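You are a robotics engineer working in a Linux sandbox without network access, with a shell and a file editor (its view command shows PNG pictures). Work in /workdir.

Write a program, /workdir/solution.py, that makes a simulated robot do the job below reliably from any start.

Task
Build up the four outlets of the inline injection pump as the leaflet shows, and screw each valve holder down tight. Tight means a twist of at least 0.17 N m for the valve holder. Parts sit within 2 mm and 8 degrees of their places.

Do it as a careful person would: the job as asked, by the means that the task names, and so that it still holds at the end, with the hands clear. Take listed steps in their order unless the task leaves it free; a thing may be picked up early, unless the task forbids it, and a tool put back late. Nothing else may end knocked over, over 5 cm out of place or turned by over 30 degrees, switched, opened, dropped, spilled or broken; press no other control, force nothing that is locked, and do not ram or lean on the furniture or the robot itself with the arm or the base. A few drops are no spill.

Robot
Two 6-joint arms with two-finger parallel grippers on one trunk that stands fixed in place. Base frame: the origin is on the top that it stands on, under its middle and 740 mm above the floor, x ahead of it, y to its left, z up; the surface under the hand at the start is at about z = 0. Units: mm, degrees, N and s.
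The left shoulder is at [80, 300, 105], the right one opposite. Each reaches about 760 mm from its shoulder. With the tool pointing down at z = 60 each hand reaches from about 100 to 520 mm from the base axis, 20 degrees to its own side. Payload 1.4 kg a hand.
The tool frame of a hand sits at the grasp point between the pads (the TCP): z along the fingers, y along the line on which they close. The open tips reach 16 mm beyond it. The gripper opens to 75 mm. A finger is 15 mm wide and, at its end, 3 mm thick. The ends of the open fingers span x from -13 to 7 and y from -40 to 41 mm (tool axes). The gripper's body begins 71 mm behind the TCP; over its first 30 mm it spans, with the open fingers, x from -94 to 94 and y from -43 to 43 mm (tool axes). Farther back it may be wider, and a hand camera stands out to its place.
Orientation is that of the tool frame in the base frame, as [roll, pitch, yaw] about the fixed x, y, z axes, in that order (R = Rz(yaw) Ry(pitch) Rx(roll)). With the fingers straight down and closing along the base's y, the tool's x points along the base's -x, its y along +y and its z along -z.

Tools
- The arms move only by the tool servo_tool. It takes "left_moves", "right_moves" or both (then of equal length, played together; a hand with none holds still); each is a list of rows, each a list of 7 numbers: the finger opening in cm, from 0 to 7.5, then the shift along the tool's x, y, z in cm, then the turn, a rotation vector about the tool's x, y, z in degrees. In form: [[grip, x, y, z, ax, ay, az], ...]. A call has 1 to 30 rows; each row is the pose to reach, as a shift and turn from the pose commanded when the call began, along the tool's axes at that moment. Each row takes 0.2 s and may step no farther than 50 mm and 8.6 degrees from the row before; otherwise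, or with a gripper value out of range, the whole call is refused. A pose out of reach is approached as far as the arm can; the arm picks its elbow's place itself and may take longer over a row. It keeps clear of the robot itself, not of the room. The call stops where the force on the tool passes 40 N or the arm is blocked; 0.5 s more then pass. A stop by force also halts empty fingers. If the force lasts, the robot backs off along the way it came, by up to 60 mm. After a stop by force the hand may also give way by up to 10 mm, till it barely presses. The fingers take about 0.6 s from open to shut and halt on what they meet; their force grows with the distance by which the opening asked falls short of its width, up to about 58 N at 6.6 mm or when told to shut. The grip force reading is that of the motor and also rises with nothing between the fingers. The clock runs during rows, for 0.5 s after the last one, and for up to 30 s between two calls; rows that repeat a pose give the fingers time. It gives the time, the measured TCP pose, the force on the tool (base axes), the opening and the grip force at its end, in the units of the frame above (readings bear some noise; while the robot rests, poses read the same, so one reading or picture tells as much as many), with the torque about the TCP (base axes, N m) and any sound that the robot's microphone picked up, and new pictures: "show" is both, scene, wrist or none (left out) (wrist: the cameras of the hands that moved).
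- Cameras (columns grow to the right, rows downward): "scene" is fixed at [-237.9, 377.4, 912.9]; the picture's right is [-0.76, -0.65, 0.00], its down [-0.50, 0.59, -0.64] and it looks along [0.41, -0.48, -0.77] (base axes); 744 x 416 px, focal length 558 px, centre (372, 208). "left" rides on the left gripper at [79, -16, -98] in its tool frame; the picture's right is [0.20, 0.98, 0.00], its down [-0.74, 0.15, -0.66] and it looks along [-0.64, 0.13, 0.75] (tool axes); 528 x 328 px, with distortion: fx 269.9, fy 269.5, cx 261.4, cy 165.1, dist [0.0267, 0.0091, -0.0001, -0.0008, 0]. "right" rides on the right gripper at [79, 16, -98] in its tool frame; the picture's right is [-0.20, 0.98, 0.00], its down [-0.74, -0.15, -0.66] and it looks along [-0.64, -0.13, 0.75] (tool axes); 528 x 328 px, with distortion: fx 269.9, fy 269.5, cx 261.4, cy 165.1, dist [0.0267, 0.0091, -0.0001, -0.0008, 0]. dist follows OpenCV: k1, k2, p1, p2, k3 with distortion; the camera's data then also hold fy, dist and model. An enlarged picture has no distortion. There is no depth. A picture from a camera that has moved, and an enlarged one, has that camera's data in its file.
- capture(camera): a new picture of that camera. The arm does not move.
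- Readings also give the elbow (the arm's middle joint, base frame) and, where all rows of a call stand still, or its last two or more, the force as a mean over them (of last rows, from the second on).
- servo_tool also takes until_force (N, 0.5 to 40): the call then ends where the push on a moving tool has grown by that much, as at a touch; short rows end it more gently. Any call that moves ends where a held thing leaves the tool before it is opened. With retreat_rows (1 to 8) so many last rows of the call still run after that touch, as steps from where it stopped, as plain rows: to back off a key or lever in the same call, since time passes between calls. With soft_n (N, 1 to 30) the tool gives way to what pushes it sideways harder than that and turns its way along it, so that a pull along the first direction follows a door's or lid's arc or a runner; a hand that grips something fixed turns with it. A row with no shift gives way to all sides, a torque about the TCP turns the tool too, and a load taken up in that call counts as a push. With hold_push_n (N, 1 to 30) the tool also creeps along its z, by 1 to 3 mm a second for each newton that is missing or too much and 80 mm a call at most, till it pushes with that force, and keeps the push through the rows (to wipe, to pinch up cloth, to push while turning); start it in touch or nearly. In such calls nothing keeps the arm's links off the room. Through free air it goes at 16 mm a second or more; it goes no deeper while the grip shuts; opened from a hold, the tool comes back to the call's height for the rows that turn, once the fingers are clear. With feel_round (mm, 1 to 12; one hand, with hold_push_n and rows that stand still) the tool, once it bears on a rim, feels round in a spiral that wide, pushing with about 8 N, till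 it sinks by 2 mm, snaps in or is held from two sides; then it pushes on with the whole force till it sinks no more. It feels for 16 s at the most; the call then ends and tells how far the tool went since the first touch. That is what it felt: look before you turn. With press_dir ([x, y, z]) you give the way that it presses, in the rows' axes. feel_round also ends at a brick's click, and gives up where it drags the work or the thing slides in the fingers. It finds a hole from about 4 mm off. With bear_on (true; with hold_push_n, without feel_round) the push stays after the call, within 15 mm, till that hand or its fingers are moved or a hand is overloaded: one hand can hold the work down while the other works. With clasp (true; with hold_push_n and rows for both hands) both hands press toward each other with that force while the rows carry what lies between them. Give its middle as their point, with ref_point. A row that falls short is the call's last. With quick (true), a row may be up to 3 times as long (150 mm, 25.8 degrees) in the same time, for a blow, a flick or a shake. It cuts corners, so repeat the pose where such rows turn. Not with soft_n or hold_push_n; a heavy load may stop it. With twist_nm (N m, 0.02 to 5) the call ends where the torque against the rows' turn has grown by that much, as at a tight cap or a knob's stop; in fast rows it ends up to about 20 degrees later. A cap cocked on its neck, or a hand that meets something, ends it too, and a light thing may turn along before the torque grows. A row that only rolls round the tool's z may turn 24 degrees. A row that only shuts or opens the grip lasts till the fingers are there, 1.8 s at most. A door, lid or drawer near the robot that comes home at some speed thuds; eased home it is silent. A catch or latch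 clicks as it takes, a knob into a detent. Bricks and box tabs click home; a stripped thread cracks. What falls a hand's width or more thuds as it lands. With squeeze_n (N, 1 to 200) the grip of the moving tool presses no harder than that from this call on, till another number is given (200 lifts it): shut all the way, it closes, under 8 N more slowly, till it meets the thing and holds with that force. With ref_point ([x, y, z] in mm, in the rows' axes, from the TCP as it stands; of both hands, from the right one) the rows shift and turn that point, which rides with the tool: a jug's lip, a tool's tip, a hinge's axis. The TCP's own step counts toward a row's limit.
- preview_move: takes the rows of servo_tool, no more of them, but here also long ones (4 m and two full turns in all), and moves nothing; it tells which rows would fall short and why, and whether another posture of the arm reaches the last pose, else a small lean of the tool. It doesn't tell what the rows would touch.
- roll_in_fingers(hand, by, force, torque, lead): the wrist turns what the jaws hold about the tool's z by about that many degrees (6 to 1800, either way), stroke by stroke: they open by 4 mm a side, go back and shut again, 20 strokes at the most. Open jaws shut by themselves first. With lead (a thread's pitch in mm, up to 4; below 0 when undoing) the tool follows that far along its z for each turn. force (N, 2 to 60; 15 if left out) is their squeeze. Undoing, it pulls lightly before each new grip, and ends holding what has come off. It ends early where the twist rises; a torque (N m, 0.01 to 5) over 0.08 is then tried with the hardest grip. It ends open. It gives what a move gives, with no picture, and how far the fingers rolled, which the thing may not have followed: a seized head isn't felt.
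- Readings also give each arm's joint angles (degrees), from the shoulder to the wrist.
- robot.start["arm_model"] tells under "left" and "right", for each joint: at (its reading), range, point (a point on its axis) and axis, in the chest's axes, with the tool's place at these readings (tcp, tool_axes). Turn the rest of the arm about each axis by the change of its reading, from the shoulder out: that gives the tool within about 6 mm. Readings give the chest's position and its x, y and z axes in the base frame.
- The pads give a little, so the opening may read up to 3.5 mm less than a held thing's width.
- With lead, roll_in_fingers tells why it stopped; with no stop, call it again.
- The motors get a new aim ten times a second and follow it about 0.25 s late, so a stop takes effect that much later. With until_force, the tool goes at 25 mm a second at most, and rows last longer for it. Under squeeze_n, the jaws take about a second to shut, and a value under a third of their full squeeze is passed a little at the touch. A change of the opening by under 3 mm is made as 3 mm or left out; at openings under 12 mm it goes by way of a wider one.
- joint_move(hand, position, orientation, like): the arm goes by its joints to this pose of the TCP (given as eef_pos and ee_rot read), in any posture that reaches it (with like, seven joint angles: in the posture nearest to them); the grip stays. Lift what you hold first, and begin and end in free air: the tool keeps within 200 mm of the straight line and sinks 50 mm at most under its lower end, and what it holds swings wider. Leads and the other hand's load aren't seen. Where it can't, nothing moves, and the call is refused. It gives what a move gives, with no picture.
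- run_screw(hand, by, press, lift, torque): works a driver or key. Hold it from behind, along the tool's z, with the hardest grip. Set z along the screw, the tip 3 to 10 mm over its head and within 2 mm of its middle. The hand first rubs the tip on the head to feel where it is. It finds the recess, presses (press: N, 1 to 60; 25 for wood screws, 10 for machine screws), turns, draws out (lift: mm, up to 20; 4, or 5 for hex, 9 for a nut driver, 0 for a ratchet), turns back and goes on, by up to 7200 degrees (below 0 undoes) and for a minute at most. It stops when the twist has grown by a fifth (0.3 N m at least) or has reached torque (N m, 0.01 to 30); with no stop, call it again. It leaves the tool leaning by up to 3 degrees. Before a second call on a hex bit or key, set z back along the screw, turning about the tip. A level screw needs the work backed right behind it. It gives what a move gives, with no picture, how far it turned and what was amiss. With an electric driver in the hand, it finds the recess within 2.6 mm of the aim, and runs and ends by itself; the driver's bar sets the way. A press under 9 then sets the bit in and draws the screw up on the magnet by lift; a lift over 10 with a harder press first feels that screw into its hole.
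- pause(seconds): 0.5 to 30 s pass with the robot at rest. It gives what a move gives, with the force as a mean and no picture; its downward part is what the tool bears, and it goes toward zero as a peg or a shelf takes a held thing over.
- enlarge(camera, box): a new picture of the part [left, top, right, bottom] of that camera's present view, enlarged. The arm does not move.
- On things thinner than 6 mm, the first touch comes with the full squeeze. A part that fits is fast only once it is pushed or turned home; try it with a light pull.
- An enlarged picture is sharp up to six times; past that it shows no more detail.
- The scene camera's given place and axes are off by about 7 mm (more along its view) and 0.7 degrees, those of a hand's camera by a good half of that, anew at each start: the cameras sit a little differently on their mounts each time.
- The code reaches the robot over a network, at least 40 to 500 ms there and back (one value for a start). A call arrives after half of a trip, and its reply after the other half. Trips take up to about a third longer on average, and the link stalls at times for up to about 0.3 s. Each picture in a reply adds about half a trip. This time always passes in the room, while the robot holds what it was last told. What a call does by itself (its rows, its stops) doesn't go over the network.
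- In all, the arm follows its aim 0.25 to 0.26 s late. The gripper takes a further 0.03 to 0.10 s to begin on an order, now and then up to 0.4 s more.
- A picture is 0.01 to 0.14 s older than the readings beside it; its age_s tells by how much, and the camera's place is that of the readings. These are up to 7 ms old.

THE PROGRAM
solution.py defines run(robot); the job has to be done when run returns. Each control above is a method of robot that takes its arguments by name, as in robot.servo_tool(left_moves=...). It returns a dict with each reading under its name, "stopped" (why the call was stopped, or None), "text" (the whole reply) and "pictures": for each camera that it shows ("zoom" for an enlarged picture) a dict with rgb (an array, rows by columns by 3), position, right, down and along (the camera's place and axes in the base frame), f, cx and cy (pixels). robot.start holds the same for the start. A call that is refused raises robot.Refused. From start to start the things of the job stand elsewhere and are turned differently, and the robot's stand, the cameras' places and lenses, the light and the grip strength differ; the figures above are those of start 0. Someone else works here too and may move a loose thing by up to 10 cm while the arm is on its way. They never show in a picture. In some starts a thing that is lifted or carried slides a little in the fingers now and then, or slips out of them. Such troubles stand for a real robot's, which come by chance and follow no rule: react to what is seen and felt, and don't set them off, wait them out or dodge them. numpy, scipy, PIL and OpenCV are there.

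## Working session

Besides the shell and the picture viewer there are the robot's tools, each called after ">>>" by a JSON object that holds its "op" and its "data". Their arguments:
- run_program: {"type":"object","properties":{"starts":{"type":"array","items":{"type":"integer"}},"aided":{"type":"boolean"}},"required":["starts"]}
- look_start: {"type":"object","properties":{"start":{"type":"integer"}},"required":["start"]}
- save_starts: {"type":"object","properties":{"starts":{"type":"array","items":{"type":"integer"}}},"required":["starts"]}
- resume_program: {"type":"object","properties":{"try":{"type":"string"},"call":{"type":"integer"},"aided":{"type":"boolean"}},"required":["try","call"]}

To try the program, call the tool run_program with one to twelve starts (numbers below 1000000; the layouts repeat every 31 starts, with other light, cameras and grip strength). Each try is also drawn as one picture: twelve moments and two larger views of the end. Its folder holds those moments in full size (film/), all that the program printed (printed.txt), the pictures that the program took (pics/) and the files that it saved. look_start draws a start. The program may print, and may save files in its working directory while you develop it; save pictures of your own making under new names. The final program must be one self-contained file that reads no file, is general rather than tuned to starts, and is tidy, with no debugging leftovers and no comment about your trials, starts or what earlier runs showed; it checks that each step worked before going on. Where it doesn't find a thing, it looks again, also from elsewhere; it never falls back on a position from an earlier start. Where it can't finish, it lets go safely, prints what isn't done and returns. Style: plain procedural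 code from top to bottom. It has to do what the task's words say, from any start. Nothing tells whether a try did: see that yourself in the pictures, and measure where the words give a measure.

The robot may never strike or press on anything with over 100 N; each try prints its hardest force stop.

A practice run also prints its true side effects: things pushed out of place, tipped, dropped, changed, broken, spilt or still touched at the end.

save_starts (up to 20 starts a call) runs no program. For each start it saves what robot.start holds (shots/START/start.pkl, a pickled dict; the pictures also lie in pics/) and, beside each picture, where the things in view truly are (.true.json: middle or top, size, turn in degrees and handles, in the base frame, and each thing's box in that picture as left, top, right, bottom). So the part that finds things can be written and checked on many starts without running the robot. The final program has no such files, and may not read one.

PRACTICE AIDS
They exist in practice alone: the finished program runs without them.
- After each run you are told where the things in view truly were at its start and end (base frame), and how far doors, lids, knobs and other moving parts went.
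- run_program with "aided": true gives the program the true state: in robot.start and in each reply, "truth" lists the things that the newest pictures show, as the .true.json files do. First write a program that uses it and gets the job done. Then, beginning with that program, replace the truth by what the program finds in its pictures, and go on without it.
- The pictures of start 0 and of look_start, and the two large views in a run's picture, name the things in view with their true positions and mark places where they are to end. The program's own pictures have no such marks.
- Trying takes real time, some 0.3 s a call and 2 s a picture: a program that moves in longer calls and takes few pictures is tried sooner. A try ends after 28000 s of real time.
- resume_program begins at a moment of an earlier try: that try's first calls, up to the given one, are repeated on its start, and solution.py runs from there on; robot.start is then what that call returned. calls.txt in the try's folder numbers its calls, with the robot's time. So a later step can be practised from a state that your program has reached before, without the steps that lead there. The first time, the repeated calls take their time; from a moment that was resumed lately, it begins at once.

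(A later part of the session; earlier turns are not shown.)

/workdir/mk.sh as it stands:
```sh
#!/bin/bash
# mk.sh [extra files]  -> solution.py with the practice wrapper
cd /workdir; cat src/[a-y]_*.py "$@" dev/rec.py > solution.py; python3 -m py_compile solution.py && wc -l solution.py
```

```bash
cd /workdir; cat src/j_search.py src/m_main.py
```

```text
# ---------------------------------------------------------------- searching for parts

ANY_LEAN = (20, 40, 60, 75, 100, 120, 140, 160)


def resting(k, lean, heading):
    """The pose of a part that leans so, with its middle over the origin and its lowest point at height 0."""
    T = flat(0, 0, 0, heading) @ pose(turn=(0, lean, 0)) @ pose((0, 0, -k.height / 2))
    return shifted(T, -apply(T, k.form.corners)[:, 2].min())


def floor_under(points):
    """The height of the top that lies under each point."""
    heights = np.zeros(len(points))
    for anchor in (S.pump, S.board):
        p = apply(inv(anchor.pose), points)
        for planes in anchor.form.solids:
            walls, top = planes[np.abs(planes[:, 2]) < 0.1], planes[planes[:, 2].argmax()]
            inside = (p @ walls[:, :3].T + walls[:, 3]).max(1) < 0
            heights = np.maximum(heights, inside * (anchor.pose[2, 3] - top[3]))
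    return heights


@functools.cache
def view_from(n, angle):
    """What shows of the n-th kind of part to an eye in its x-z plane, at an angle to its axis."""
    form = KINDS[n].form
    eye = form.middle + apply(pose(turn=(0, angle, 0)), (0, 0, 190))
    points, ways = outline(form.edges, 1.0, eye)
    shown = ~hidden(points, eye, [(np.eye(4), form)])
    return points[shown], ways[shown]


def matches(pic, part, point):
    """Poses near the point at which the part's outline matches the picture, with their scores: for each top there
    and each lean, the best few."""
    k, cell, found = part.kind, 0.8, []
    n, size = [other is k for other in KINDS].index(True), int(k.form.radius * 1.5 / cell)
    shifts, eye = grid((0, 0), (22, 22), cell, 0), pic.camera[:3, 3]
    floor = floor_under((point + shifts).reshape(-1, 3)).reshape(shifts.shape[:2])
    for z, lean in itertools.product(np.unique(floor), k.rests + ANY_LEAN[:4 if k.reversible else 8]):
        poses = [pose((*point[:2], z)) @ resting(k, lean, heading)
                 for heading in range(0, 360, 360 if lean % 180 == 0 else 10 if 30 < lean < 150 else 30)]
        middle, scores = middle_of(k, poses[0]), []
        field = edge_field([pic], grid(middle, np.full(2, (len(floor) // 2 + size) * cell), cell, middle[2]), cell)
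        for T in poses:
            x, y, up = apply(inv(T), eye) - k.form.middle
            points, ways = view_from(n, round(np.degrees(np.arctan2(np.hypot(x, y), up)) / 5) * 5)
            a, b = (apply(T @ flat(0, 0, 0, np.degrees(np.arctan2(y, x))), p) - eye for p in (points, points + 0.1 * ways))
            a, b = (eye + p * (middle[2] - eye[2]) / p[:, 2:] for p in (a, b))
            scores.append(match(field, (a - middle) / cell, b - a, size) / len(a))
        scores = np.array(scores) * cv2.dilate((floor == z).astype('u1'), np.ones((17, 17))) * (floor <= z)
        for _ in range(6 if lean in k.rests else 1):
            m, i, j = np.unravel_index(scores.argmax(), scores.shape)
            found.append((scores[m, i, j], pose(shifts[i, j]) @ poses[m]))
            scores[:, norm(shifts - shifts[i, j], axis=2) < 5] = 0
    return found


def likeness(im, k, sheen=0.45):
    """From 0 to 1 for each pixel: how much it has the colour of that kind of part, which may shine so much brighter."""
    off = im - S.beige - k.colour
    off[..., 0] /= np.where(off[..., 0] > 0, sheen, 0.45)
    return np.exp(-0.5 * ((off / (1, 0.17, 0.09)) ** 2).sum(-1)).astype('f4')


def core(k, T):
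    """Points inside a part at pose T."""
    return apply(T, k.form.middle + np.vstack([(k.form.corners - k.form.middle) * (0.8, 0.8, s) for s in (0.85, 0.4)]))


def plausible(pics, part, T):
    """From 0 to 1: whether there is room for the part at pose T, and a picture shows its colour, or glare, there."""
    points, best = core(part.kind, T), 0
    holes = [bore(i)[:2, 3] for i in range(4)] + [apply(S.board.pose, (KINDS[0].home[0], v, 0))[:2] for v in COLUMNS]
    in_hole = norm(holes - middle_of(part.kind, T)[:2], axis=1).min() < 2.5
    if not in_hole and np.mean(distances(points, things(part)[1:] + [(flat(0, 0), TABLE)]) < -1) > 0.15:
        return 0.0
    for pic in pics:
        seen = colours(pic, points[shows(pic, points, things(part)) > 0])
        glare = seen[:, 0] > S.beige[0] + 0.2
        best = max(best, np.maximum(likeness(seen, part.kind, 0.8), 0.3 * glare).sum() / (len(seen) + 5))
    return min(1.0, best / 0.35)


def lined_up(pics, part, T):
    """Copies of the pictures with their cameras turned, as far as they are in doubt, so that they show the part at
    pose T. Also the level shift of the part that would do the same on the whole."""
    middle, copies, shifts = middle_of(part.kind, T), [], []
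    doubts = np.minimum([pic.doubt + distances(middle[None], things()[:2], 200)[0] / 100 for pic in pics], 2.6)
    for pic, doubt in zip(pics, doubts):
        motion = align(pic, [(T, part.kind.form)], things(part), doubt)
        copies.append(SimpleNamespace(**{**vars(pic), 'camera': inv(motion) @ pic.camera}))
        shifts.append(apply(motion, middle) - middle)
    return copies, pose(np.average(shifts, 0, doubts ** -2) * (1, 1, 0))


def judge(pics, part, T):
    """How well the part at pose T matches the pictures, each of which may be a little off, in outline and colour."""
    singly = [refit([pic], part, T, (1, 1, 1, 0.3, 0.3, 2), (1.2, 0.8, 0.6, 0.4)) for pic in pics]
    edges = sum(found.score * found.count for found in singly) / (sum(found.count for found in singly) + 20)
    return edges * plausible(pics, part, T)


def propped(part, T):
    """Whether the part at pose T has something to rest on at both sides of its middle."""
    form = part.kind.form
    skin = apply(T, form.middle + np.vstack([(form.corners - form.middle) * (1, 1, s) for s in (1, 0.6, 0.2)]))
    touching = skin[distances(skin, things(part) + [(flat(0, 0), TABLE)]) < 1.3] - middle_of(part.kind, T)
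    along = touching[:, :2] @ unit(T[:2, 2])
    return (along < 0).any() and (along > 0).any()


def fit_loose(pics, part, T):
    """Fit a part from pose T on. If it does not rest on a flat top there, its lean is free and it counts for less."""
    k, leaning = part.kind, min(abs(lean_of(T) - rest) for rest in part.kind.rests) > 1
    sigma = (3, 3, 3, 10, 10, 10) if leaning else (3, 3, 0.3, 0.2, 0.2, 10)
    pics, shift = lined_up(pics, part, T)
    found = max((refit(pics, part, T @ flat(0, 0, 0, spin), sigma, (2.5, 2, 1.5, 1.5, 1, 1, 0.7))
                 for spin in ((0, 20, 40) if k.form is HOLDER else (0,))), key=lambda found: found.score)
    found.score = judge(pics, part, found.pose) - leaning * (0.06 if propped(part, shift @ found.pose) else 0.15)
    found.pose = shift @ found.pose
    return found


def identify(pics, part, point):
    """The best fit of the part to near pictures of the place about the point."""
    k = part.kind
    starts = [bore(i, z) for i in range(4) if kind_due(i) is k for z in k.gates + (k.seat,)]
    starts += [S.board.pose @ flat(k.home[0], v, k.home[1]) for v in COLUMNS if k.home]
    starts = [T for T in starts if norm(T[:2, 3] - point[:2]) < 22]
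    for pic in pics:
        ranked = [T for _, T in sorted(matches(pic, part, point), key=lambda m: -m[0] * plausible([pic], part, m[1]))]
        starts += ranked[:4] + [T for T in ranked[4:] if min(abs(lean_of(T) - rest) for rest in k.rests) < 1][:2]
    return max((fit_loose(pics, part, T) for T in starts), key=lambda found: found.score)


def kind_due(i):
    """The kind of part that goes into bore i next."""
    return (KINDS + [None])[sum(p.bore == i for p in S.parts)]


def examine(point):
    """Look closely, from two sides, whether a missing part is near the point. If so, note it and give it."""
    views = views_of(point + grid((0, 0), (12, 12), 12, 4).reshape(-1, 3), 2, (165, 200, 260), things() + furniture(), 2.6)
    if not views:
        return None
    pics = [view[1] for view in register(views, point)]
    part, found = max(((part, identify(pics, part, point)) for part in {p.kind.name: p for p in missing()}.values()),
                      key=lambda entry: entry[1].score)
    if found.score < 0.38:
        return None
    k = part.kind
    put(part, found.pose)
    for i in range(4):
        x, y, z = (inv(bore(i, k.seat)) @ found.pose)[:3, 3]
        if kind_due(i) is k and np.hypot(x, y) < 3 and -5 < z < k.play:
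            seat(part, i)
            part.place = flat(BORES[i], 0, k.seat + z * (k.form is HOLDER), yaw_of(inv(bore(i)) @ found.pose))
    return part


def missing():
    return [p for p in S.parts if not p.anchor and p is not S.held]


def likelihood(pics, k, places):
    """For each place, how much the pictures show something new there that has the colour of that kind of part."""
    total, count = 0, 0.2
    for pic in pics:
        new = likeness(pic.im, k) * pic.changed
        for T, form in things()[2:]:
            corners = apply(T, form.middle + 1.15 * (form.corners - form.middle))
            if in_view(pic, corners[0], -60) and corners[:, 2].max() > floor_under(T[None, :3, 3])[0]:
                cv2.fillConvexPoly(new, cv2.convexHull(project(pic, corners).astype('i4')), 0)
        weight = shows(pic, places, things() + furniture())
        total += weight * sample(cv2.GaussianBlur(new, (0, 0), 5), project(pic, places).reshape(2, -1, 2)).ravel()
        count += weight
    return total / count


def search(pics, searched=()):
    """Examine the likeliest places for the missing parts, apart from those that pictures already searched show well."""
    cells = CELLS[(norm(CELLS - foot_of(S.arm), axis=2) < 560) & (CELLS[..., 0] > -40)]
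    cells = cells[distances(cells + (0, 0, 4), furniture()) > 10]
    cells[:, 2] = floor_under(cells)
    for k in KINDS:
        places, in_vain = np.vstack([cells + (0, 0, z) for z in (min(k.height, 8), min(k.height + 8, 26))]), 0
        open_to_doubt = np.ones(len(places))
        for pic in searched if any(p.kind is k and p.place is not None for p in missing()) else ():
            open_to_doubt *= (1 - shows(pic, places, things() + furniture())) ** 3
        while in_vain < 5 and any(p.kind is k for p in missing()):
            heat = likelihood(pics, k, places) * open_to_doubt
            if heat.max() < 0.05:
                break
            point = places[heat.argmax()]
            if not examine(point):
                open_to_doubt[norm(places[:, :2] - point[:2], axis=1) < 20] = 0
                in_vain += 1


def look_again():
    """New pictures from the postures of the survey, with what has changed in them marked."""
    pics = []
    for before in S.before:
        way = route(S.q, before.q, 75)
        if way and allowed(way):
            follow(way, 75, show='wrist')
            pics += register([pictures()], before.camera[:3, 3])[0]
            pics[-1].changed = changes(pics[-1], before)
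    return pics


def take_stock(point):
    """After a trouble at the point: see whether the loose parts are in their places, and find those that are not."""
    pics = look_again()
    for part in [p for p in S.parts if p.anchor and p.bore is None]:
        T = pose_of(part)
        clear = [pic for pic in pics if shows(pic, apply(T, [(0, 0, part.kind.height)]), things(part))[0] > 0.3]
        if clear and max(judge([pic], part, T) for pic in lined_up(clear, part, T)[0]) < 0.35:
            part.anchor = None
            examine(middle_of(part.kind, T))
    search(pics)
    for centre in (point, *apply(S.pump.pose, [(0, 90, 0), (0, -90, 0)]), S.board.pose[:3, 3]):
        if missing():
            area = grid(centre, (140, 140), 20, 0).reshape(-1, 3)
            views = views_of(area + np.outer(floor_under(area) + 5, (0, 0, 1)), 3, (220, 300), things()[:2] + furniture())
            search([view[0] for view in register(views, centre)], pics)


# ---------------------------------------------------------------- the job

def advance():
    """Do the next piece of the job: all four of a kind before the next kind, the far bore first. False when done."""
    for p in S.parts:
        if p.kind.form is HOLDER and p.bore is not None and not p.tight:
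            screw(p)
            return True
    stage, _, i = min((sum(p.bore == i for p in S.parts), -norm(bore(i)[:2, 3] - S.board.pose[:2, 3]), i)
                      for i in range(4))
    if stage == len(KINDS):
        return False
    k = KINDS[stage]
    if not S.held:
        S.fix = np.eye(4)
        free = [p for p in S.parts if p.kind is k and p.anchor and p.bore is None]
        need(free, f'no {k.name} is to be found')
        part = min(free, key=lambda p: norm(pose_of(p)[:3, 3] - foot_of(S.arm)))
        grip = plan(part, i)
        need(grip, f'a {k.name} lies where the fingers cannot get at it')
        take(part, *grip)
    cost, yaw = into_bore(k, S.hold, i, obstacles())
    if cost < np.inf and S.held.misses < 2:
        fit_part(i, yaw)
    else:
        set_aside()
    return True


def recover(point):
    """After a trouble at the point: draw the hand out and up, and see anew where things are."""
    if not S.held and S.opening < 75:
        let_go(S.width + 8)
    rise(max(15, floor_under(point[None])[0] + (55 if S.held else 30) - fingertips()[2]))
    if S.moved:
        anchor, S.moved = S.moved, None
        find_again(anchor)
    if S.last_seen is not None and missing():
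        place, S.last_seen = S.last_seen, None
        examine(place)
    if not S.held and (missing() or S.knocked):
        S.knocked = False
        take_stock(point)


def build():
    """Work on till the job is done or too much has gone wrong."""
    trouble_at, troubles = None, 0
    for _ in range(120):
        try:
            if trouble_at is not None:
                recover(trouble_at)
                trouble_at = None
            if not advance():
                return
        except (RuntimeError, S.robot.Refused) as trouble:
            print(f'Trouble: {trouble}.')
            trouble_at, troubles = fingertips(), troubles + 1
            need(troubles < 20, 'too much has gone wrong')


def withdraw():
    """Set down what is held, and take the hand clear of the work."""
    if S.held:
        set_aside()
    travel(pose(foot_of(S.arm) + (210, 0, 215)) @ FLIP, 75)


def run(robot):
    begin(robot)
    for steps in ((survey, build), (withdraw,)):
        try:
            for step in steps:
                step()
        except (RuntimeError, robot.Refused) as trouble:
            print(f'Stopped: {trouble}.')
    for i in range(4):
        lacking = [k.name for k in KINDS[sum(p.bore == i for p in S.parts):]]
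        if lacking:
            print(f'Not done: outlet {i + 1} lacks its {", ".join(lacking)}.')
        elif not any(p.tight for p in S.parts if p.bore == i):
            print(f'Not done: the valve holder of outlet {i + 1} is not tight.')
```

```bash
cd /workdir; ls runs/024_start6 | head -50; grep -v ' ck$' runs/024_start6/detail.txt | cut -c1-170 | head -330
```

```text
calls.txt
ck_1016.pkl
ck_1097.pkl
ck_1120.pkl
ck_1180.pkl
ck_1203.pkl
ck_1263.pkl
ck_799.pkl
ck_828.pkl
ck_857.pkl
ck_880.pkl
ck_910.pkl
ck_991.pkl
detail.txt
film
film.png
log.pkl
pics
printed.txt
solution.py
 799 PLAN valve spring bore 2 (280.6 -348.6 12.3 lean 0 head -94) ('tilt', -12, 'yaw', 150, 11.5) cpu 1.7
 802     watch [-0.1 -0.  -0.   0.   0.1 -0. ] 0.9 196 err [  8.7   0.7 -48.9  -0.   -0.   -0.1]
 805     watch [-0.  0.  0. -0. -0. -0.] 0.89 196 err [-1.3 -0.4  0.8 -0.2  0.  -0.1]
 807     watch [-0.  0.  0. -0. -0. -0.] 0.89 196 err [-1.4  0.4  0.2 -0.   0.1 -0.3]
 809     watch [ 0.  0. -0.  0. -0. -0.] 0.89 196 err [-0.6  0.4  0.5 -0.2  0.  -0.2]
 811     watch [ 0.6 -0.5 -0.   0.1 -0.  -0. ] 0.8 82 err [-0.4  0.4  1.  -0.2  0.4 -0.3]
 812   taken [-0.1 -0.1  1.1 -0.2 -0.4 -0.3] 10.1
 817     foot [-0.2  1.3 11. ] held [ 0.  -0.  -0.1 -0.1 -0.1 -0. ] 0.71 [-1.0, 0.3, -0.4] 10.1
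 819     foot [-0.1  1.  12.2] held [ 0.1 -0.1 -0.2 -0.1  0.  -0. ] 0.71 [0.4, -0.1, -0.1] 10.1
 821     foot [-0.6 -0.9  5. ] held [-0.  -0.  -0.2  0.1  0.4 -0. ] 0.7 [-1.6, 1.4, 0.6] 10.1
 828     sits [-0.3  0.2  3.2  0.6 -0.3 -0. ] 0.73 194
 828   SITS valve spring 2 clock 1614.3
 828 PLAN valve spring bore 1 (325.5 -351.4 12.3 lean 0 head -94) ('tilt', 0, 'yaw', 110, 11.5) cpu 0.4
 832     watch [ 0.   0.  -0.   0.2  0.   0. ] 0.9 196 err [ -0.3  -1.1 -49.6  -0.2   0.1   0.3]
 835     watch [ 0.   0.  -0.  -0.  -0.  -0.2] 0.88 198 err [ 0.3  0.4  1.5  0.1  0.1 -0.1]
 837     watch [ 0.   0.  -0.  -0.1 -0.  -0.2] 0.87 196 err [ 0.5 -0.7  1.3 -0.2  0.1  0.1]
 839     watch [ 0.  -0.  -0.  -0.  -0.  -0.1] 0.88 196 err [ 0.2 -0.8  1.7  0.   0.1 -0. ]
 841     watch [ 0.   0.  -0.   0.1 -0.1 -0.1] 0.88 196 err [-0.1 -0.1  1.  -0.1  0.1 -0.1]
 843     watch [ 0.1 -0.1 -0.   0.  -0.   0. ] 0.83 86 err [-0.1 -0.1  0.9  0.   0.1 -0.1]
 844   taken [ 0.   0.   0.9  0.  -0.2 -0. ] 10.1
 849     foot [ 0.3  0.3 11.9] held [-0.1 -0.1 -0.1  0.   0.7 -0. ] 0.65 [1.1, -0.6, 0.7] 10.1
 851     foot [ 0.1 -0.   5.9] held [-0.  -0.2 -0.1  0.2  0.7  0. ] 0.71 [-1.1, 0.9, -0.8] 10.1
 857     sits [-0.4  0.4  3.6  1.   0.5 -0. ] 0.75 194
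 857   SITS valve spring 1 clock 1660.6
 857 PLAN valve spring bore 0 (370.4 -354.2 12.4 lean 0 head -94) ('tilt', 0, 'yaw', 80, 11.5) cpu 0.7
 861      locate parts board 0 [-1.4 -1.1  1.8 -0.1  0.2  0.1] 0.93 343
 861     watch [ 0.1 -0.   0.   0.1  0.1 -0. ] 0.91 196 err [  1.1   0.7 -51.6   0.3  -0.3  -0.3]
 864     watch [ 0.1 -0.   0.   0.1  0.1 -0. ] 0.86 196 err [-0.1 -0.1  0.4 -0.1  0.1  0.1]
 866     watch [ 0.4 -0.3  0.   0.1  0.1 -0. ] 0.77 100 err [ 0.2 -0.2 -0.2 -0.3 -0.   0.1]
 867   taken [ 0.6 -0.4 -0.2 -0.2  0.1  0.1] 10.8
 872     foot [ 0.   0.1 11.6] held [-0.3 -0.1  0.4  0.3  0.8  0. ] 0.71 [0.0, 0.6, -0.3] 10.8
 874     foot [-0.2 -0.3  6.1] held [-0.3 -0.   0.5  0.3  0.3 -0. ] 0.66 [1.3, -1.0, 0.2] 10.8
 880     sits [-0.2  0.5  4.4  1.5 -0.3 -0. ] 0.72 194
 880   SITS valve spring 0 clock 1699.2
 880 PLAN valve holder bore 3 (122.3 -479.7 -0.5 lean 0 head 37) ('tilt', 16, 'yaw', -60, 22) cpu 2.6
 883     watch [ 1.6 -1.2 -0.  -0.1 -0.4 -2. ] 0.77 360 err [-13.9   0.3 -46.7  -0.2   0.2   0. ]
 886     watch [ 0.2  0.2  0.5 -0.   0.  -0.2] 0.81 394 err [ 0.1  0.3  0.1  0.1  0.4 -0.1]
 888     watch [-0.4  0.  -0.1  0.3 -0.   0.2] 0.77 316 err [ 0.4 -0.2  0.7  0.1  0.4 -0.2]
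 889   taken [ 0.   0.   0.7  0.4 -0.3  0.1] 21.7
 894     foot [-0.1  0.2 25.2] held [ 0.9 -0.1 -0.7  0.2  1.5  0. ] 0.78 [0.0, -0.9, -0.7] 21.7
 896     foot [ 1.   2.1 21.3] held [ 0.9 -0.1 -0.7  0.2  1.5  0.1] 0.79 [-0.1, -1.2, 2.2] 21.7
 899     foot [-1.4 -0.1 22.9] held [ 0.9 -0.1 -0.7  0.2  1.5  0. ] 0.78 [-1.9, 0.9, -1.4] 21.7
 901     foot [-0.1  0.6 24.7] held [ 0.8 -0.1 -0.7  0.1  1.3  0.1] 0.78 [-0.6, 1.0, -1.7] 21.7
 903     foot [-1.1 -0.1 16.3] held [ 0.9 -0.1 -0.8  0.2  1.6  0.1] 0.77 [0.9, -0.9, 0.3] 21.7
 905     foot [ 0.4 -0.   6.9] held [ 0.8 -0.1 -0.7  0.2  1.6  0. ] 0.78 [-0.4, 1.6, -2.1] 21.7
 907     HOLD CHANGED [ 1.1 -0.6 -0.9 -0.8 -0.2 -0.1] [ 1.  -0.2 -0.9 -0.8 -0.2 -0.1] 0.77
 907     foot [ 0.5  1.7 -0.7] held [ 1.  -0.2 -0.9 -0.8 -0.2 -0.1] 0.77 [0.6, -1.5, 0.2] 21.7
 909     turn 120 [ -1.9 -36.7] Mz -0.04 [1.1, -2.6, 1.9] 21.7
 914    holder [ -1.4 -37.2]
 917     turn 120 [ -1.9 -36.7] Mz 0.05 [0.0, 1.5, -0.4] 21.7
 921    holder [ -1.9 -37.1]
 924     turn 120 [ -2.4 -36.8] Mz 0.05 [-1.7, 0.4, -6.2] 21.7
 928    holder [ -2.4 -37. ]
 931     turn 120 [ -2.9 -36.8] Mz 0.04 [-1.2, 1.4, -0.7] 21.7
 935    holder [ -2.8 -37.1]
 938     turn 120 [ -3.3 -37. ] Mz 0.04 [-2.0, 3.0, -0.3] 21.7
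 942    holder [ -3.4 -37.5]
 945     turn 120 [ -3.9 -36.6] Mz 0.04 [-2.8, 3.1, -1.5] 21.7
 949    holder [ -3.9 -37.4]
 952     turn 120 [ -4.4 -36.8] Mz 0.01 [-1.2, 2.6, -0.1] 21.7
 956    holder [ -4.3 -37.2]
 959     turn 120 [ -4.8 -36.9] Mz 0.0 [-2.3, 1.9, -0.4] 21.7
 963    holder [ -4.9 -37.4]
 966     turn 120 [ -5.4 -36.3] Mz 0.06 [0.0, 1.1, 0.3] 21.7
 970    holder [ -5.4 -36.8]
 973     turn 120 [ -5.9 -36.6] Mz -0.01 [-1.6, 0.7, -0.2] 21.7
 977    holder [ -5.8 -37.1]
 980     turn 120 [ -6.3 -37.2] Mz 0.0 [-2.9, 1.9, -0.7] 21.7
 984    holder [ -6.4 -37.3]
 987    [stopped: stopped in row 18 (right hand): the torque grew by the amount asked; the commanded pose is now the measured one]
 987     turn 120 [ -6.9 -33.9] Mz -0.05 [-0.7, 0.0, -0.1] 21.7
 988     turn 5 [ -6.9 -35.8] Mz 0.26 [0.0, 0.1, 0.1] 21.7
 989     turn 5 [ -6.9 -40.1] Mz 0.47 [-1.3, 0.5, -0.3] 21.7
 991   TIGHT 3 1915.0
 991 PLAN valve holder bore 2 (171.2 -499.2 0.9 lean 0 head 20) ('tilt', 12, 'yaw', -120, 22) cpu 1.8
 994     watch [-0.2 -0.2 -1.7 -0.5  0.5 -2. ] 0.76 356 err [ -8.3   1.3 -46.4   0.3   0.3   0.2]
 997     watch [ 0.1  0.1  0.4 -0.2  0.1 -0.3] 0.82 392 err [-0.2  0.8 -0.4  0.1 -0.2  0.2]
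 999     watch [-0.3 -0.1 -0.1 -0.  -0.   0.2] 0.8 312 err [-0.4  0.6 -0.   0.1  0.1 -0.1]
1000   taken [-0.1 -0.2 -0.2  0.1 -0.1  0.2] 21.7
1005     foot [-0.   0.1 24.6] held [ 0.9 -0.1 -1.   0.1  1.7  0.1] 0.78 [0.9, 0.6, -0.6] 21.7
1007     foot [-0.4 -0.  17.6] held [ 1.  -0.1 -1.   0.1  1.8  0.1] 0.77 [0.9, -2.0, -0.1] 21.7
1009     foot [-0.8  1.3  6.2] held [ 1.  -0.1 -1.   0.1  1.9  0.1] 0.79 [-0.3, -0.2, -1.3] 21.7
1011     foot [-0.   0.3  6.5] held [ 1.  -0.1 -1.   0.2  1.9  0.1] 0.78 [-0.6, 1.0, -0.1] 21.7
1013     foot [-0.3  0.1  1.5] held [ 1.  -0.1 -1.   0.2  1.8  0.2] 0.8 [1.6, -0.2, 0.9] 21.7
1015     turn 120 [ -1.9 -42. ] Mz 0.04 [1.2, -0.4, 0.1] 21.7
1020    holder [ -1.6 -42.4]
1023     turn 120 [ -2.1 -42.1] Mz 0.02 [1.4, -1.9, 4.9] 21.7
1027    holder [ -2.1 -42.5]
1030     turn 120 [ -2.6 -41.8] Mz 0.04 [0.1, -0.6, 1.1] 21.7
1034    holder [ -2.6 -41.8]
1037     turn 121 [ -3.1 -42. ] Mz 0.05 [-0.3, 0.1, 1.6] 21.7
1041    holder [ -3.1 -42.1]
1044     turn 121 [ -3.6 -42. ] Mz 0.02 [0.2, -2.8, 4.4] 21.7
1048    holder [ -3.6 -42.1]
1051     turn 121 [ -4.1 -42.3] Mz 0.01 [0.1, -0.6, 2.3] 21.7
1055    holder [ -4.1 -42.4]
1058     turn 120 [ -4.6 -41.8] Mz 0.03 [-1.5, 1.0, -1.7] 21.7
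1062    holder [ -4.6 -42.1]
1065     turn 121 [ -5.1 -42. ] Mz 0.0 [-1.1, -0.6, -0.1] 21.7
1069    holder [ -5.1 -42.1]
1072     turn 121 [ -5.6 -41.9] Mz 0.03 [-0.3, -1.6, 5.8] 21.7
1076    holder [ -5.5 -42.1]
1079     turn 121 [ -6. -42.] Mz 0.0 [-0.8, -0.6, 0.8] 21.7
1083    holder [ -6.  -42.2]
1086     turn 120 [ -6.5 -41.9] Mz 0.02 [-0.7, -0.8, 1.6] 21.7
1090    holder [ -6.5 -42.1]
1093    [stopped: stopped in row 18 (right hand): the torque grew by the amount asked; the commanded pose is now the measured one]
1093     turn 120 [ -7.  -37.9] Mz -0.07 [0.5, 0.5, 0.7] 21.7
1094     turn 5 [ -7.  -39.4] Mz 0.31 [1.3, 0.5, 4.0] 21.7
1095     turn 5 [ -7.  -43.5] Mz 0.48 [-1.8, -0.8, 1.7] 21.7
1097   TIGHT 2 2124.9
1097 PLAN valve holder bore 1 (147.3 -539.6 -1.2 lean 0 head 4) ('tilt', 8, 'yaw', -60, 22) cpu 1.5
1100     watch [ 0.1 -0.2  0.7 -0.3  0.1 -0.4] 0.77 382 err [ -4.9   1.5 -49.5   0.    0.5   0.6]
1103     watch [ 0.3  0.7  0.2 -0.   0.1 -0.1] 0.82 390 err [0.4 1.  0.  0.  0.1 0.1]
1105     watch [-0.1 -0.2 -0.1  0.1  0.1  0.3] 0.76 306 err [ 0.1  0.1  0.3 -0.   0.  -0. ]
1106   taken [ 0.2 -0.3  0.2 -0.   0.   0.3] 21.7
1111     foot [-0.5 -0.5 25.1] held [ 0.4 -0.1 -0.5  0.   0.7 -0. ] 0.76 [-0.9, -0.4, 0.1] 21.7
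1113     foot [-0.2  0.1 17.3] held [ 0.3 -0.  -0.4  0.   0.6 -0.1] 0.75 [1.3, -1.6, 1.1] 21.7
1115     foot [0.1 0.4 5.8] held [ 0.1 -0.  -0.3  0.1  0.6 -0. ] 0.74 [-0.1, -0.5, -2.1] 21.7
1117     foot [-0.6 -0.2  1.7] held [ 0.2 -0.  -0.3  0.1  0.5  0. ] 0.75 [0.8, -0.4, 1.1] 21.7
1119     turn 120 [ -1.9 -46.5] Mz 0.03 [-0.7, 1.0, -5.2] 21.7
1124    holder [ -1.4 -46.9]
1127     turn 180 [ -2.1 -46.4] Mz 0.04 [1.3, -2.7, 0.3] 21.7
1131    holder [ -2.2 -46.9]
1134     turn 180 [ -2.9 -46.1] Mz 0.06 [-0.2, -0.9, 3.1] 21.7
1138    holder [ -2.9 -46.2]
1141     turn 180 [ -3.7 -45.6] Mz 0.05 [0.8, -2.1, 2.8] 21.7
1145    holder [ -3.7 -45.8]
1148     turn 180 [ -4.5 -45.3] Mz 0.03 [0.9, -2.3, 0.5] 21.7
1152    holder [ -4.4 -45.5]
1155     turn 180 [ -5.1 -44.9] Mz 0.04 [1.2, -2.7, -0.3] 21.7
1159    holder [ -5.2 -45.3]
1162     turn 180 [ -5.9 -44.7] Mz 0.05 [1.7, -2.5, 1.9] 21.7
1166    holder [ -5.8 -45.3]
1169     turn 180 [ -6.5 -44.5] Mz 0.05 [-0.3, -1.2, 1.1] 21.7
1173    holder [ -6.6 -45.2]
1176    [stopped: stopped in row 10 (right hand): the torque grew by the amount asked; the commanded pose is now the measured one]
1176     turn 180 [-6.8 77.4] Mz -0.1 [1.1, 0.2, 2.4] 21.7
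1177     turn 5 [-6.8 76.1] Mz 0.27 [2.0, 0.1, 2.8] 21.7
1178     turn 5 [-6.8 72.3] Mz 0.47 [0.1, -0.1, 2.2] 21.7
1180   TIGHT 1 2310.2
1180 PLAN valve holder bore 0 (121.4 -593.4 -1.0 lean 1 head 17) ('tilt', 8, 'yaw', -120, 22) cpu 1.2
1183     watch [ 0.3  0.3  0.8 -0.1  0.6  0.2] 0.79 384 err [ -5.8  -1.6 -49.    0.6  -0.1   0.3]
1186     watch [-1.1  0.   0.6  0.  -0.  -0.7] 0.83 390 err [-0.2 -0.9  0.   0.  -0.2  0.2]
1188     watch [-0.3 -0.2 -0.6  0.1  0.1  0.1] 0.82 316 err [-1.   0.4  0.1 -0.2 -0.4 -0.3]
1189   taken [-1.1 -0.3 -0.6 -0.2  0.5 -0.2] 21.7
1194     foot [ 0.3  0.7 25.2] held [ 0.1 -0.  -0.2 -0.   0.5 -0. ] 0.78 [0.1, 0.5, -1.9] 21.7
1196     foot [-0.7 -0.8 17.9] held [ 0.   0.  -0.2 -0.   0.5  0. ] 0.76 [0.7, 1.1, -0.9] 21.7
1198     foot [0.4 0.3 6.3] held [-0.1  0.  -0.1  0.   0.5 -0. ] 0.76 [-0.9, -0.6, -0.3] 21.7
1200     foot [ 0.1 -0.1  1.1] held [-0.   0.  -0.1  0.   0.4  0. ] 0.77 [1.3, -0.9, 0.6] 21.7
1202     turn 110 [ -1.9 -38.9] Mz 0.05 [-0.3, 0.7, -1.7] 21.7
1207    holder [ -1. -39.]
1210     turn 180 [ -1.7 -38.3] Mz -0.02 [0.0, 1.6, -2.1] 21.7
1214    holder [ -1.8 -38.4]
1217     turn 180 [ -2.6 -37.9] Mz 0.04 [1.2, -0.4, 1.2] 21.7
1221    holder [ -2.5 -37.7]
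1224     turn 180 [ -3.2 -37. ] Mz 0.04 [0.1, -0.9, -0.2] 21.7
1228    holder [ -3.2 -37.1]
1231     turn 180 [ -3.9 -36.7] Mz 0.01 [1.2, -1.9, 2.9] 21.7
1235    holder [ -4.  -36.7]
1238     turn 180 [ -4.8 -36.3] Mz 0.03 [-1.5, 2.5, 0.2] 21.7
1242    holder [ -4.7 -36.4]
1245     turn 180 [ -5.4 -35.8] Mz 0.06 [-0.6, -2.0, 2.3] 21.7
1249    holder [ -5.4 -35.9]
1252     turn 180 [ -6.2 -35.1] Mz 0.04 [0.2, -0.7, 0.4] 21.7
1256    holder [ -6.2 -35.6]
1259    [stopped: stopped in row 12 (right hand): the torque grew by the amount asked; the commanded pose is now the measured one]
1259     turn 180 [-6.5 76.6] Mz -0.1 [-0.6, 1.9, 0.3] 21.7
1260     turn 5 [-6.5 74.8] Mz 0.18 [3.4, -1.4, 1.0] 21.7
1261     turn 5 [-6.5 71.1] Mz 0.45 [2.3, -0.4, 2.3] 21.7
1263   TIGHT 0 2495.1
1265 ## clock 2499.6 pics 203 real s 1122 cpu 53
```

```bash
cd /workdir; printf "\n\n_LIMIT=6000\n_TROUBLES=7\n" > /tmp/x.py; ./mk.sh /tmp/x.py
```

```text
1983 solution.py
```

>>> {"op": "run_program", "data": {"starts": [0,1]}}

```text
start 0: the program ran to its end; ended at 236 s after 73 calls; force stops 0; side effects: none; picture: runs/025_start0/film.png
truly, at the start (base frame, mm): pump barrel middle [93.0, 124.0, 36.0], turned -75.0 degrees; delivery valve middle [107.0, 70.0, 23.0], turned -75.0 degrees; copper washer middle [121.0, 20.0, 21.0], turned -75.0 degrees; valve spring middle [134.0, -28.0, 22.0], turned -75.0 degrees; pump barrel middle [136.0, 136.0, 36.0], turned -75.0 degrees; delivery valve middle [151.0, 82.0, 23.0], turned -75.0 degrees; copper washer middle [165.0, 32.0, 21.0], turned -75.0 degrees; valve spring middle [178.0, -16.0, 22.0], turned -75.0 degrees; pump barrel middle [180.0, 148.0, 36.0], turned -75.0 degrees; delivery valve middle [194.0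, 94.0, 23.0], turned -75.0 degrees; copper washer middle [208.0, 44.0, 21.0], turned -75.0 degrees; valve spring middle [221.0, -5.0, 22.0], turned -75.0 degrees; pump barrel middle [223.0, 160.0, 36.0], turned -75.0 degrees; delivery valve middle [238.0, 106.0, 23.0], turned -75.0 degrees; copper washer middle [251.0, 55.0, 21.0], turned -75.0 degrees; valve spring middle [264.0, 7.0, 22.0], turned -75.0 degrees
truly, at the end (base frame, mm): pump barrel middle [93.0, 124.0, 36.0], turned -75.0 degrees; delivery valve middle [107.0, 70.0, 23.0], turned -75.0 degrees; copper washer middle [121.0, 20.0, 21.0], turned -75.0 degrees; valve spring middle [134.0, -28.0, 22.0], turned -75.0 degrees; pump barrel middle [136.0, 136.0, 36.0], turned -75.0 degrees; delivery valve middle [151.0, 82.0, 23.0], turned -75.0 degrees; copper washer middle [165.0, 32.0, 21.0], turned -75.0 degrees; valve spring middle [178.0, -16.0, 22.0], turned -75.0 degrees; pump barrel middle [180.0, 148.0, 36.0], turned -75.0 degrees; delivery valve middle [194.0, 94.0, 23.0], turned -75.0 degrees; copper washer middle [208.0, 44.0, 21.0], turned -75.0 degrees; valve spring middle [221.0, -5.0, 22.0], turned -75.0 degrees; pump barrel middle [223.0, 160.0, 36.0], turned -75.0 degrees; delivery valve middle [238.0, 106.0, 23.0], turned -75.0 degrees; copper washer middle [251.0, 55.0, 21.0], turned -75.0 degrees; valve spring middle [264.0, 7.0, 22.0], turned -75.0 degrees
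66 Trouble: there is no free way.
67 Trouble: there is no free way.
68 Trouble: there is no free way.
69 Trouble: there is no free way.
70 Trouble: there is no free way.
71 Trouble: there is no free way.
72 Trouble: there is no free way.
73 Trouble: there is no free way.
73 dev limit
73 clock 235.8 pics 37 real s 248 cpu 83

start 1: the program ran to its end; ended at 964 s after 445 calls; force stops 0; side effects: none; picture: runs/025_start1/film.png
truly, at the start (base frame, mm): pump barrel middle [289.0, -177.0, 36.0], turned -87.0 degrees; delivery valve middle [292.0, -233.0, 23.0], turned -87.0 degrees; copper washer middle [294.0, -285.0, 21.0], turned -87.0 degrees; valve spring middle [297.0, -335.0, 22.0], turned -87.0 degrees; pump barrel middle [334.0, -175.0, 36.0], turned -87.0 degrees; delivery valve middle [337.0, -231.0, 23.0], turned -87.0 degrees; copper washer middle [339.0, -283.0, 21.0], turned -87.0 degrees; valve spring middle [342.0, -333.0, 22.0], turned -87.0 degrees; pump barrel middle [379.0, -173.0, 36.0], turned -87.0 degrees; delivery valve middle [382.0, -229.0, 23.0], turned -87.0 degrees; copper washer middle [384.0, -280.0, 21.0], turned -87.0 degrees; valve spring middle [387.0, -330.0, 22.0], turned -87.0 degrees; pump barrel middle [424.0, -170.0, 36.0], turned -87.0 degrees; delivery valve middle [427.0, -226.0, 23.0], turned -87.0 degrees; copper washer middle [429.0, -278.0, 21.0], turned -87.0 degrees; valve spring middle [432.0, -328.0, 22.0], turned -87.0 degrees
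truly, at the end (base frame, mm): delivery valve middle [275.0, -615.0, 124.0], turned -121.0 degrees; copper washer middle [52.0, -537.0, 1.0], turned 110.0 degrees; delivery valve middle [275.0, -465.0, 124.0], turned -165.0 degrees; copper washer middle [429.0, -278.0, 21.0], turned -87.0 degrees; valve spring middle [432.0, -328.0, 22.0], turned -87.0 degrees; valve holder middle [175.0, -421.0, 24.0], turned -111.0 degrees; valve holder middle [138.0, -556.0, 24.0], turned -122.0 degrees; valve holder middle [189.0, -538.0, 24.0], turned -95.0 degrees; valve holder middle [268.0, -708.0, 24.0], turned -113.0 degrees; filter lid middle [325.0, 190.0, 29.0], turned -90.0 degrees; yellow filter element middle [225.0, 190.0, 25.0], turned -90.0 degrees; element spring middle [180.0, 125.0, 8.0], turned -90.0 degrees; fuel filter leaflet middle [594.0, 60.0, 133.0], turned -90.0 degrees; nylon sealing washer middle [180.0, 75.0, 4.0], turned -90.0 degrees; wing nut middle [180.0, 10.0, 10.0], turned -90.0 degrees; scrap tray middle [265.0, -70.0, 15.0], turned -90.0 degrees
161 set aside pump barrel 8
175 examined [  55. -540.   24.] ('pump barrel', '(54.9 -538.2 0.1 lean 0 head -0)', None)
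275 Trouble: a delivery valve is not where it was.
284 examined [ 351. -238.   23.] None
328 examined [ 300. -210.   20.] ('delivery valve', '(298.9 -209.1 10.8 lean 0 head 0)', None)
425 set aside copper washer 0
439 examined [  55. -540.    5.] ('copper washer', '(53.8 -538.4 -1.1 lean 0 head -0)', None)
439 Trouble: a copper washer lies where the fingers cannot get at it.
440 Trouble: a copper washer lies where the fingers cannot get at it.
441 Trouble: a copper washer lies where the fingers cannot get at it.
442 Trouble: a copper washer lies where the fingers cannot get at it.
443 Trouble: a copper washer lies where the fingers cannot get at it.
444 Trouble: a copper washer lies where the fingers cannot get at it.
445 Trouble: a copper washer lies where the fingers cannot get at it.
445 dev limit
445 clock 964.0 pics 271 real s 937 cpu 118
```

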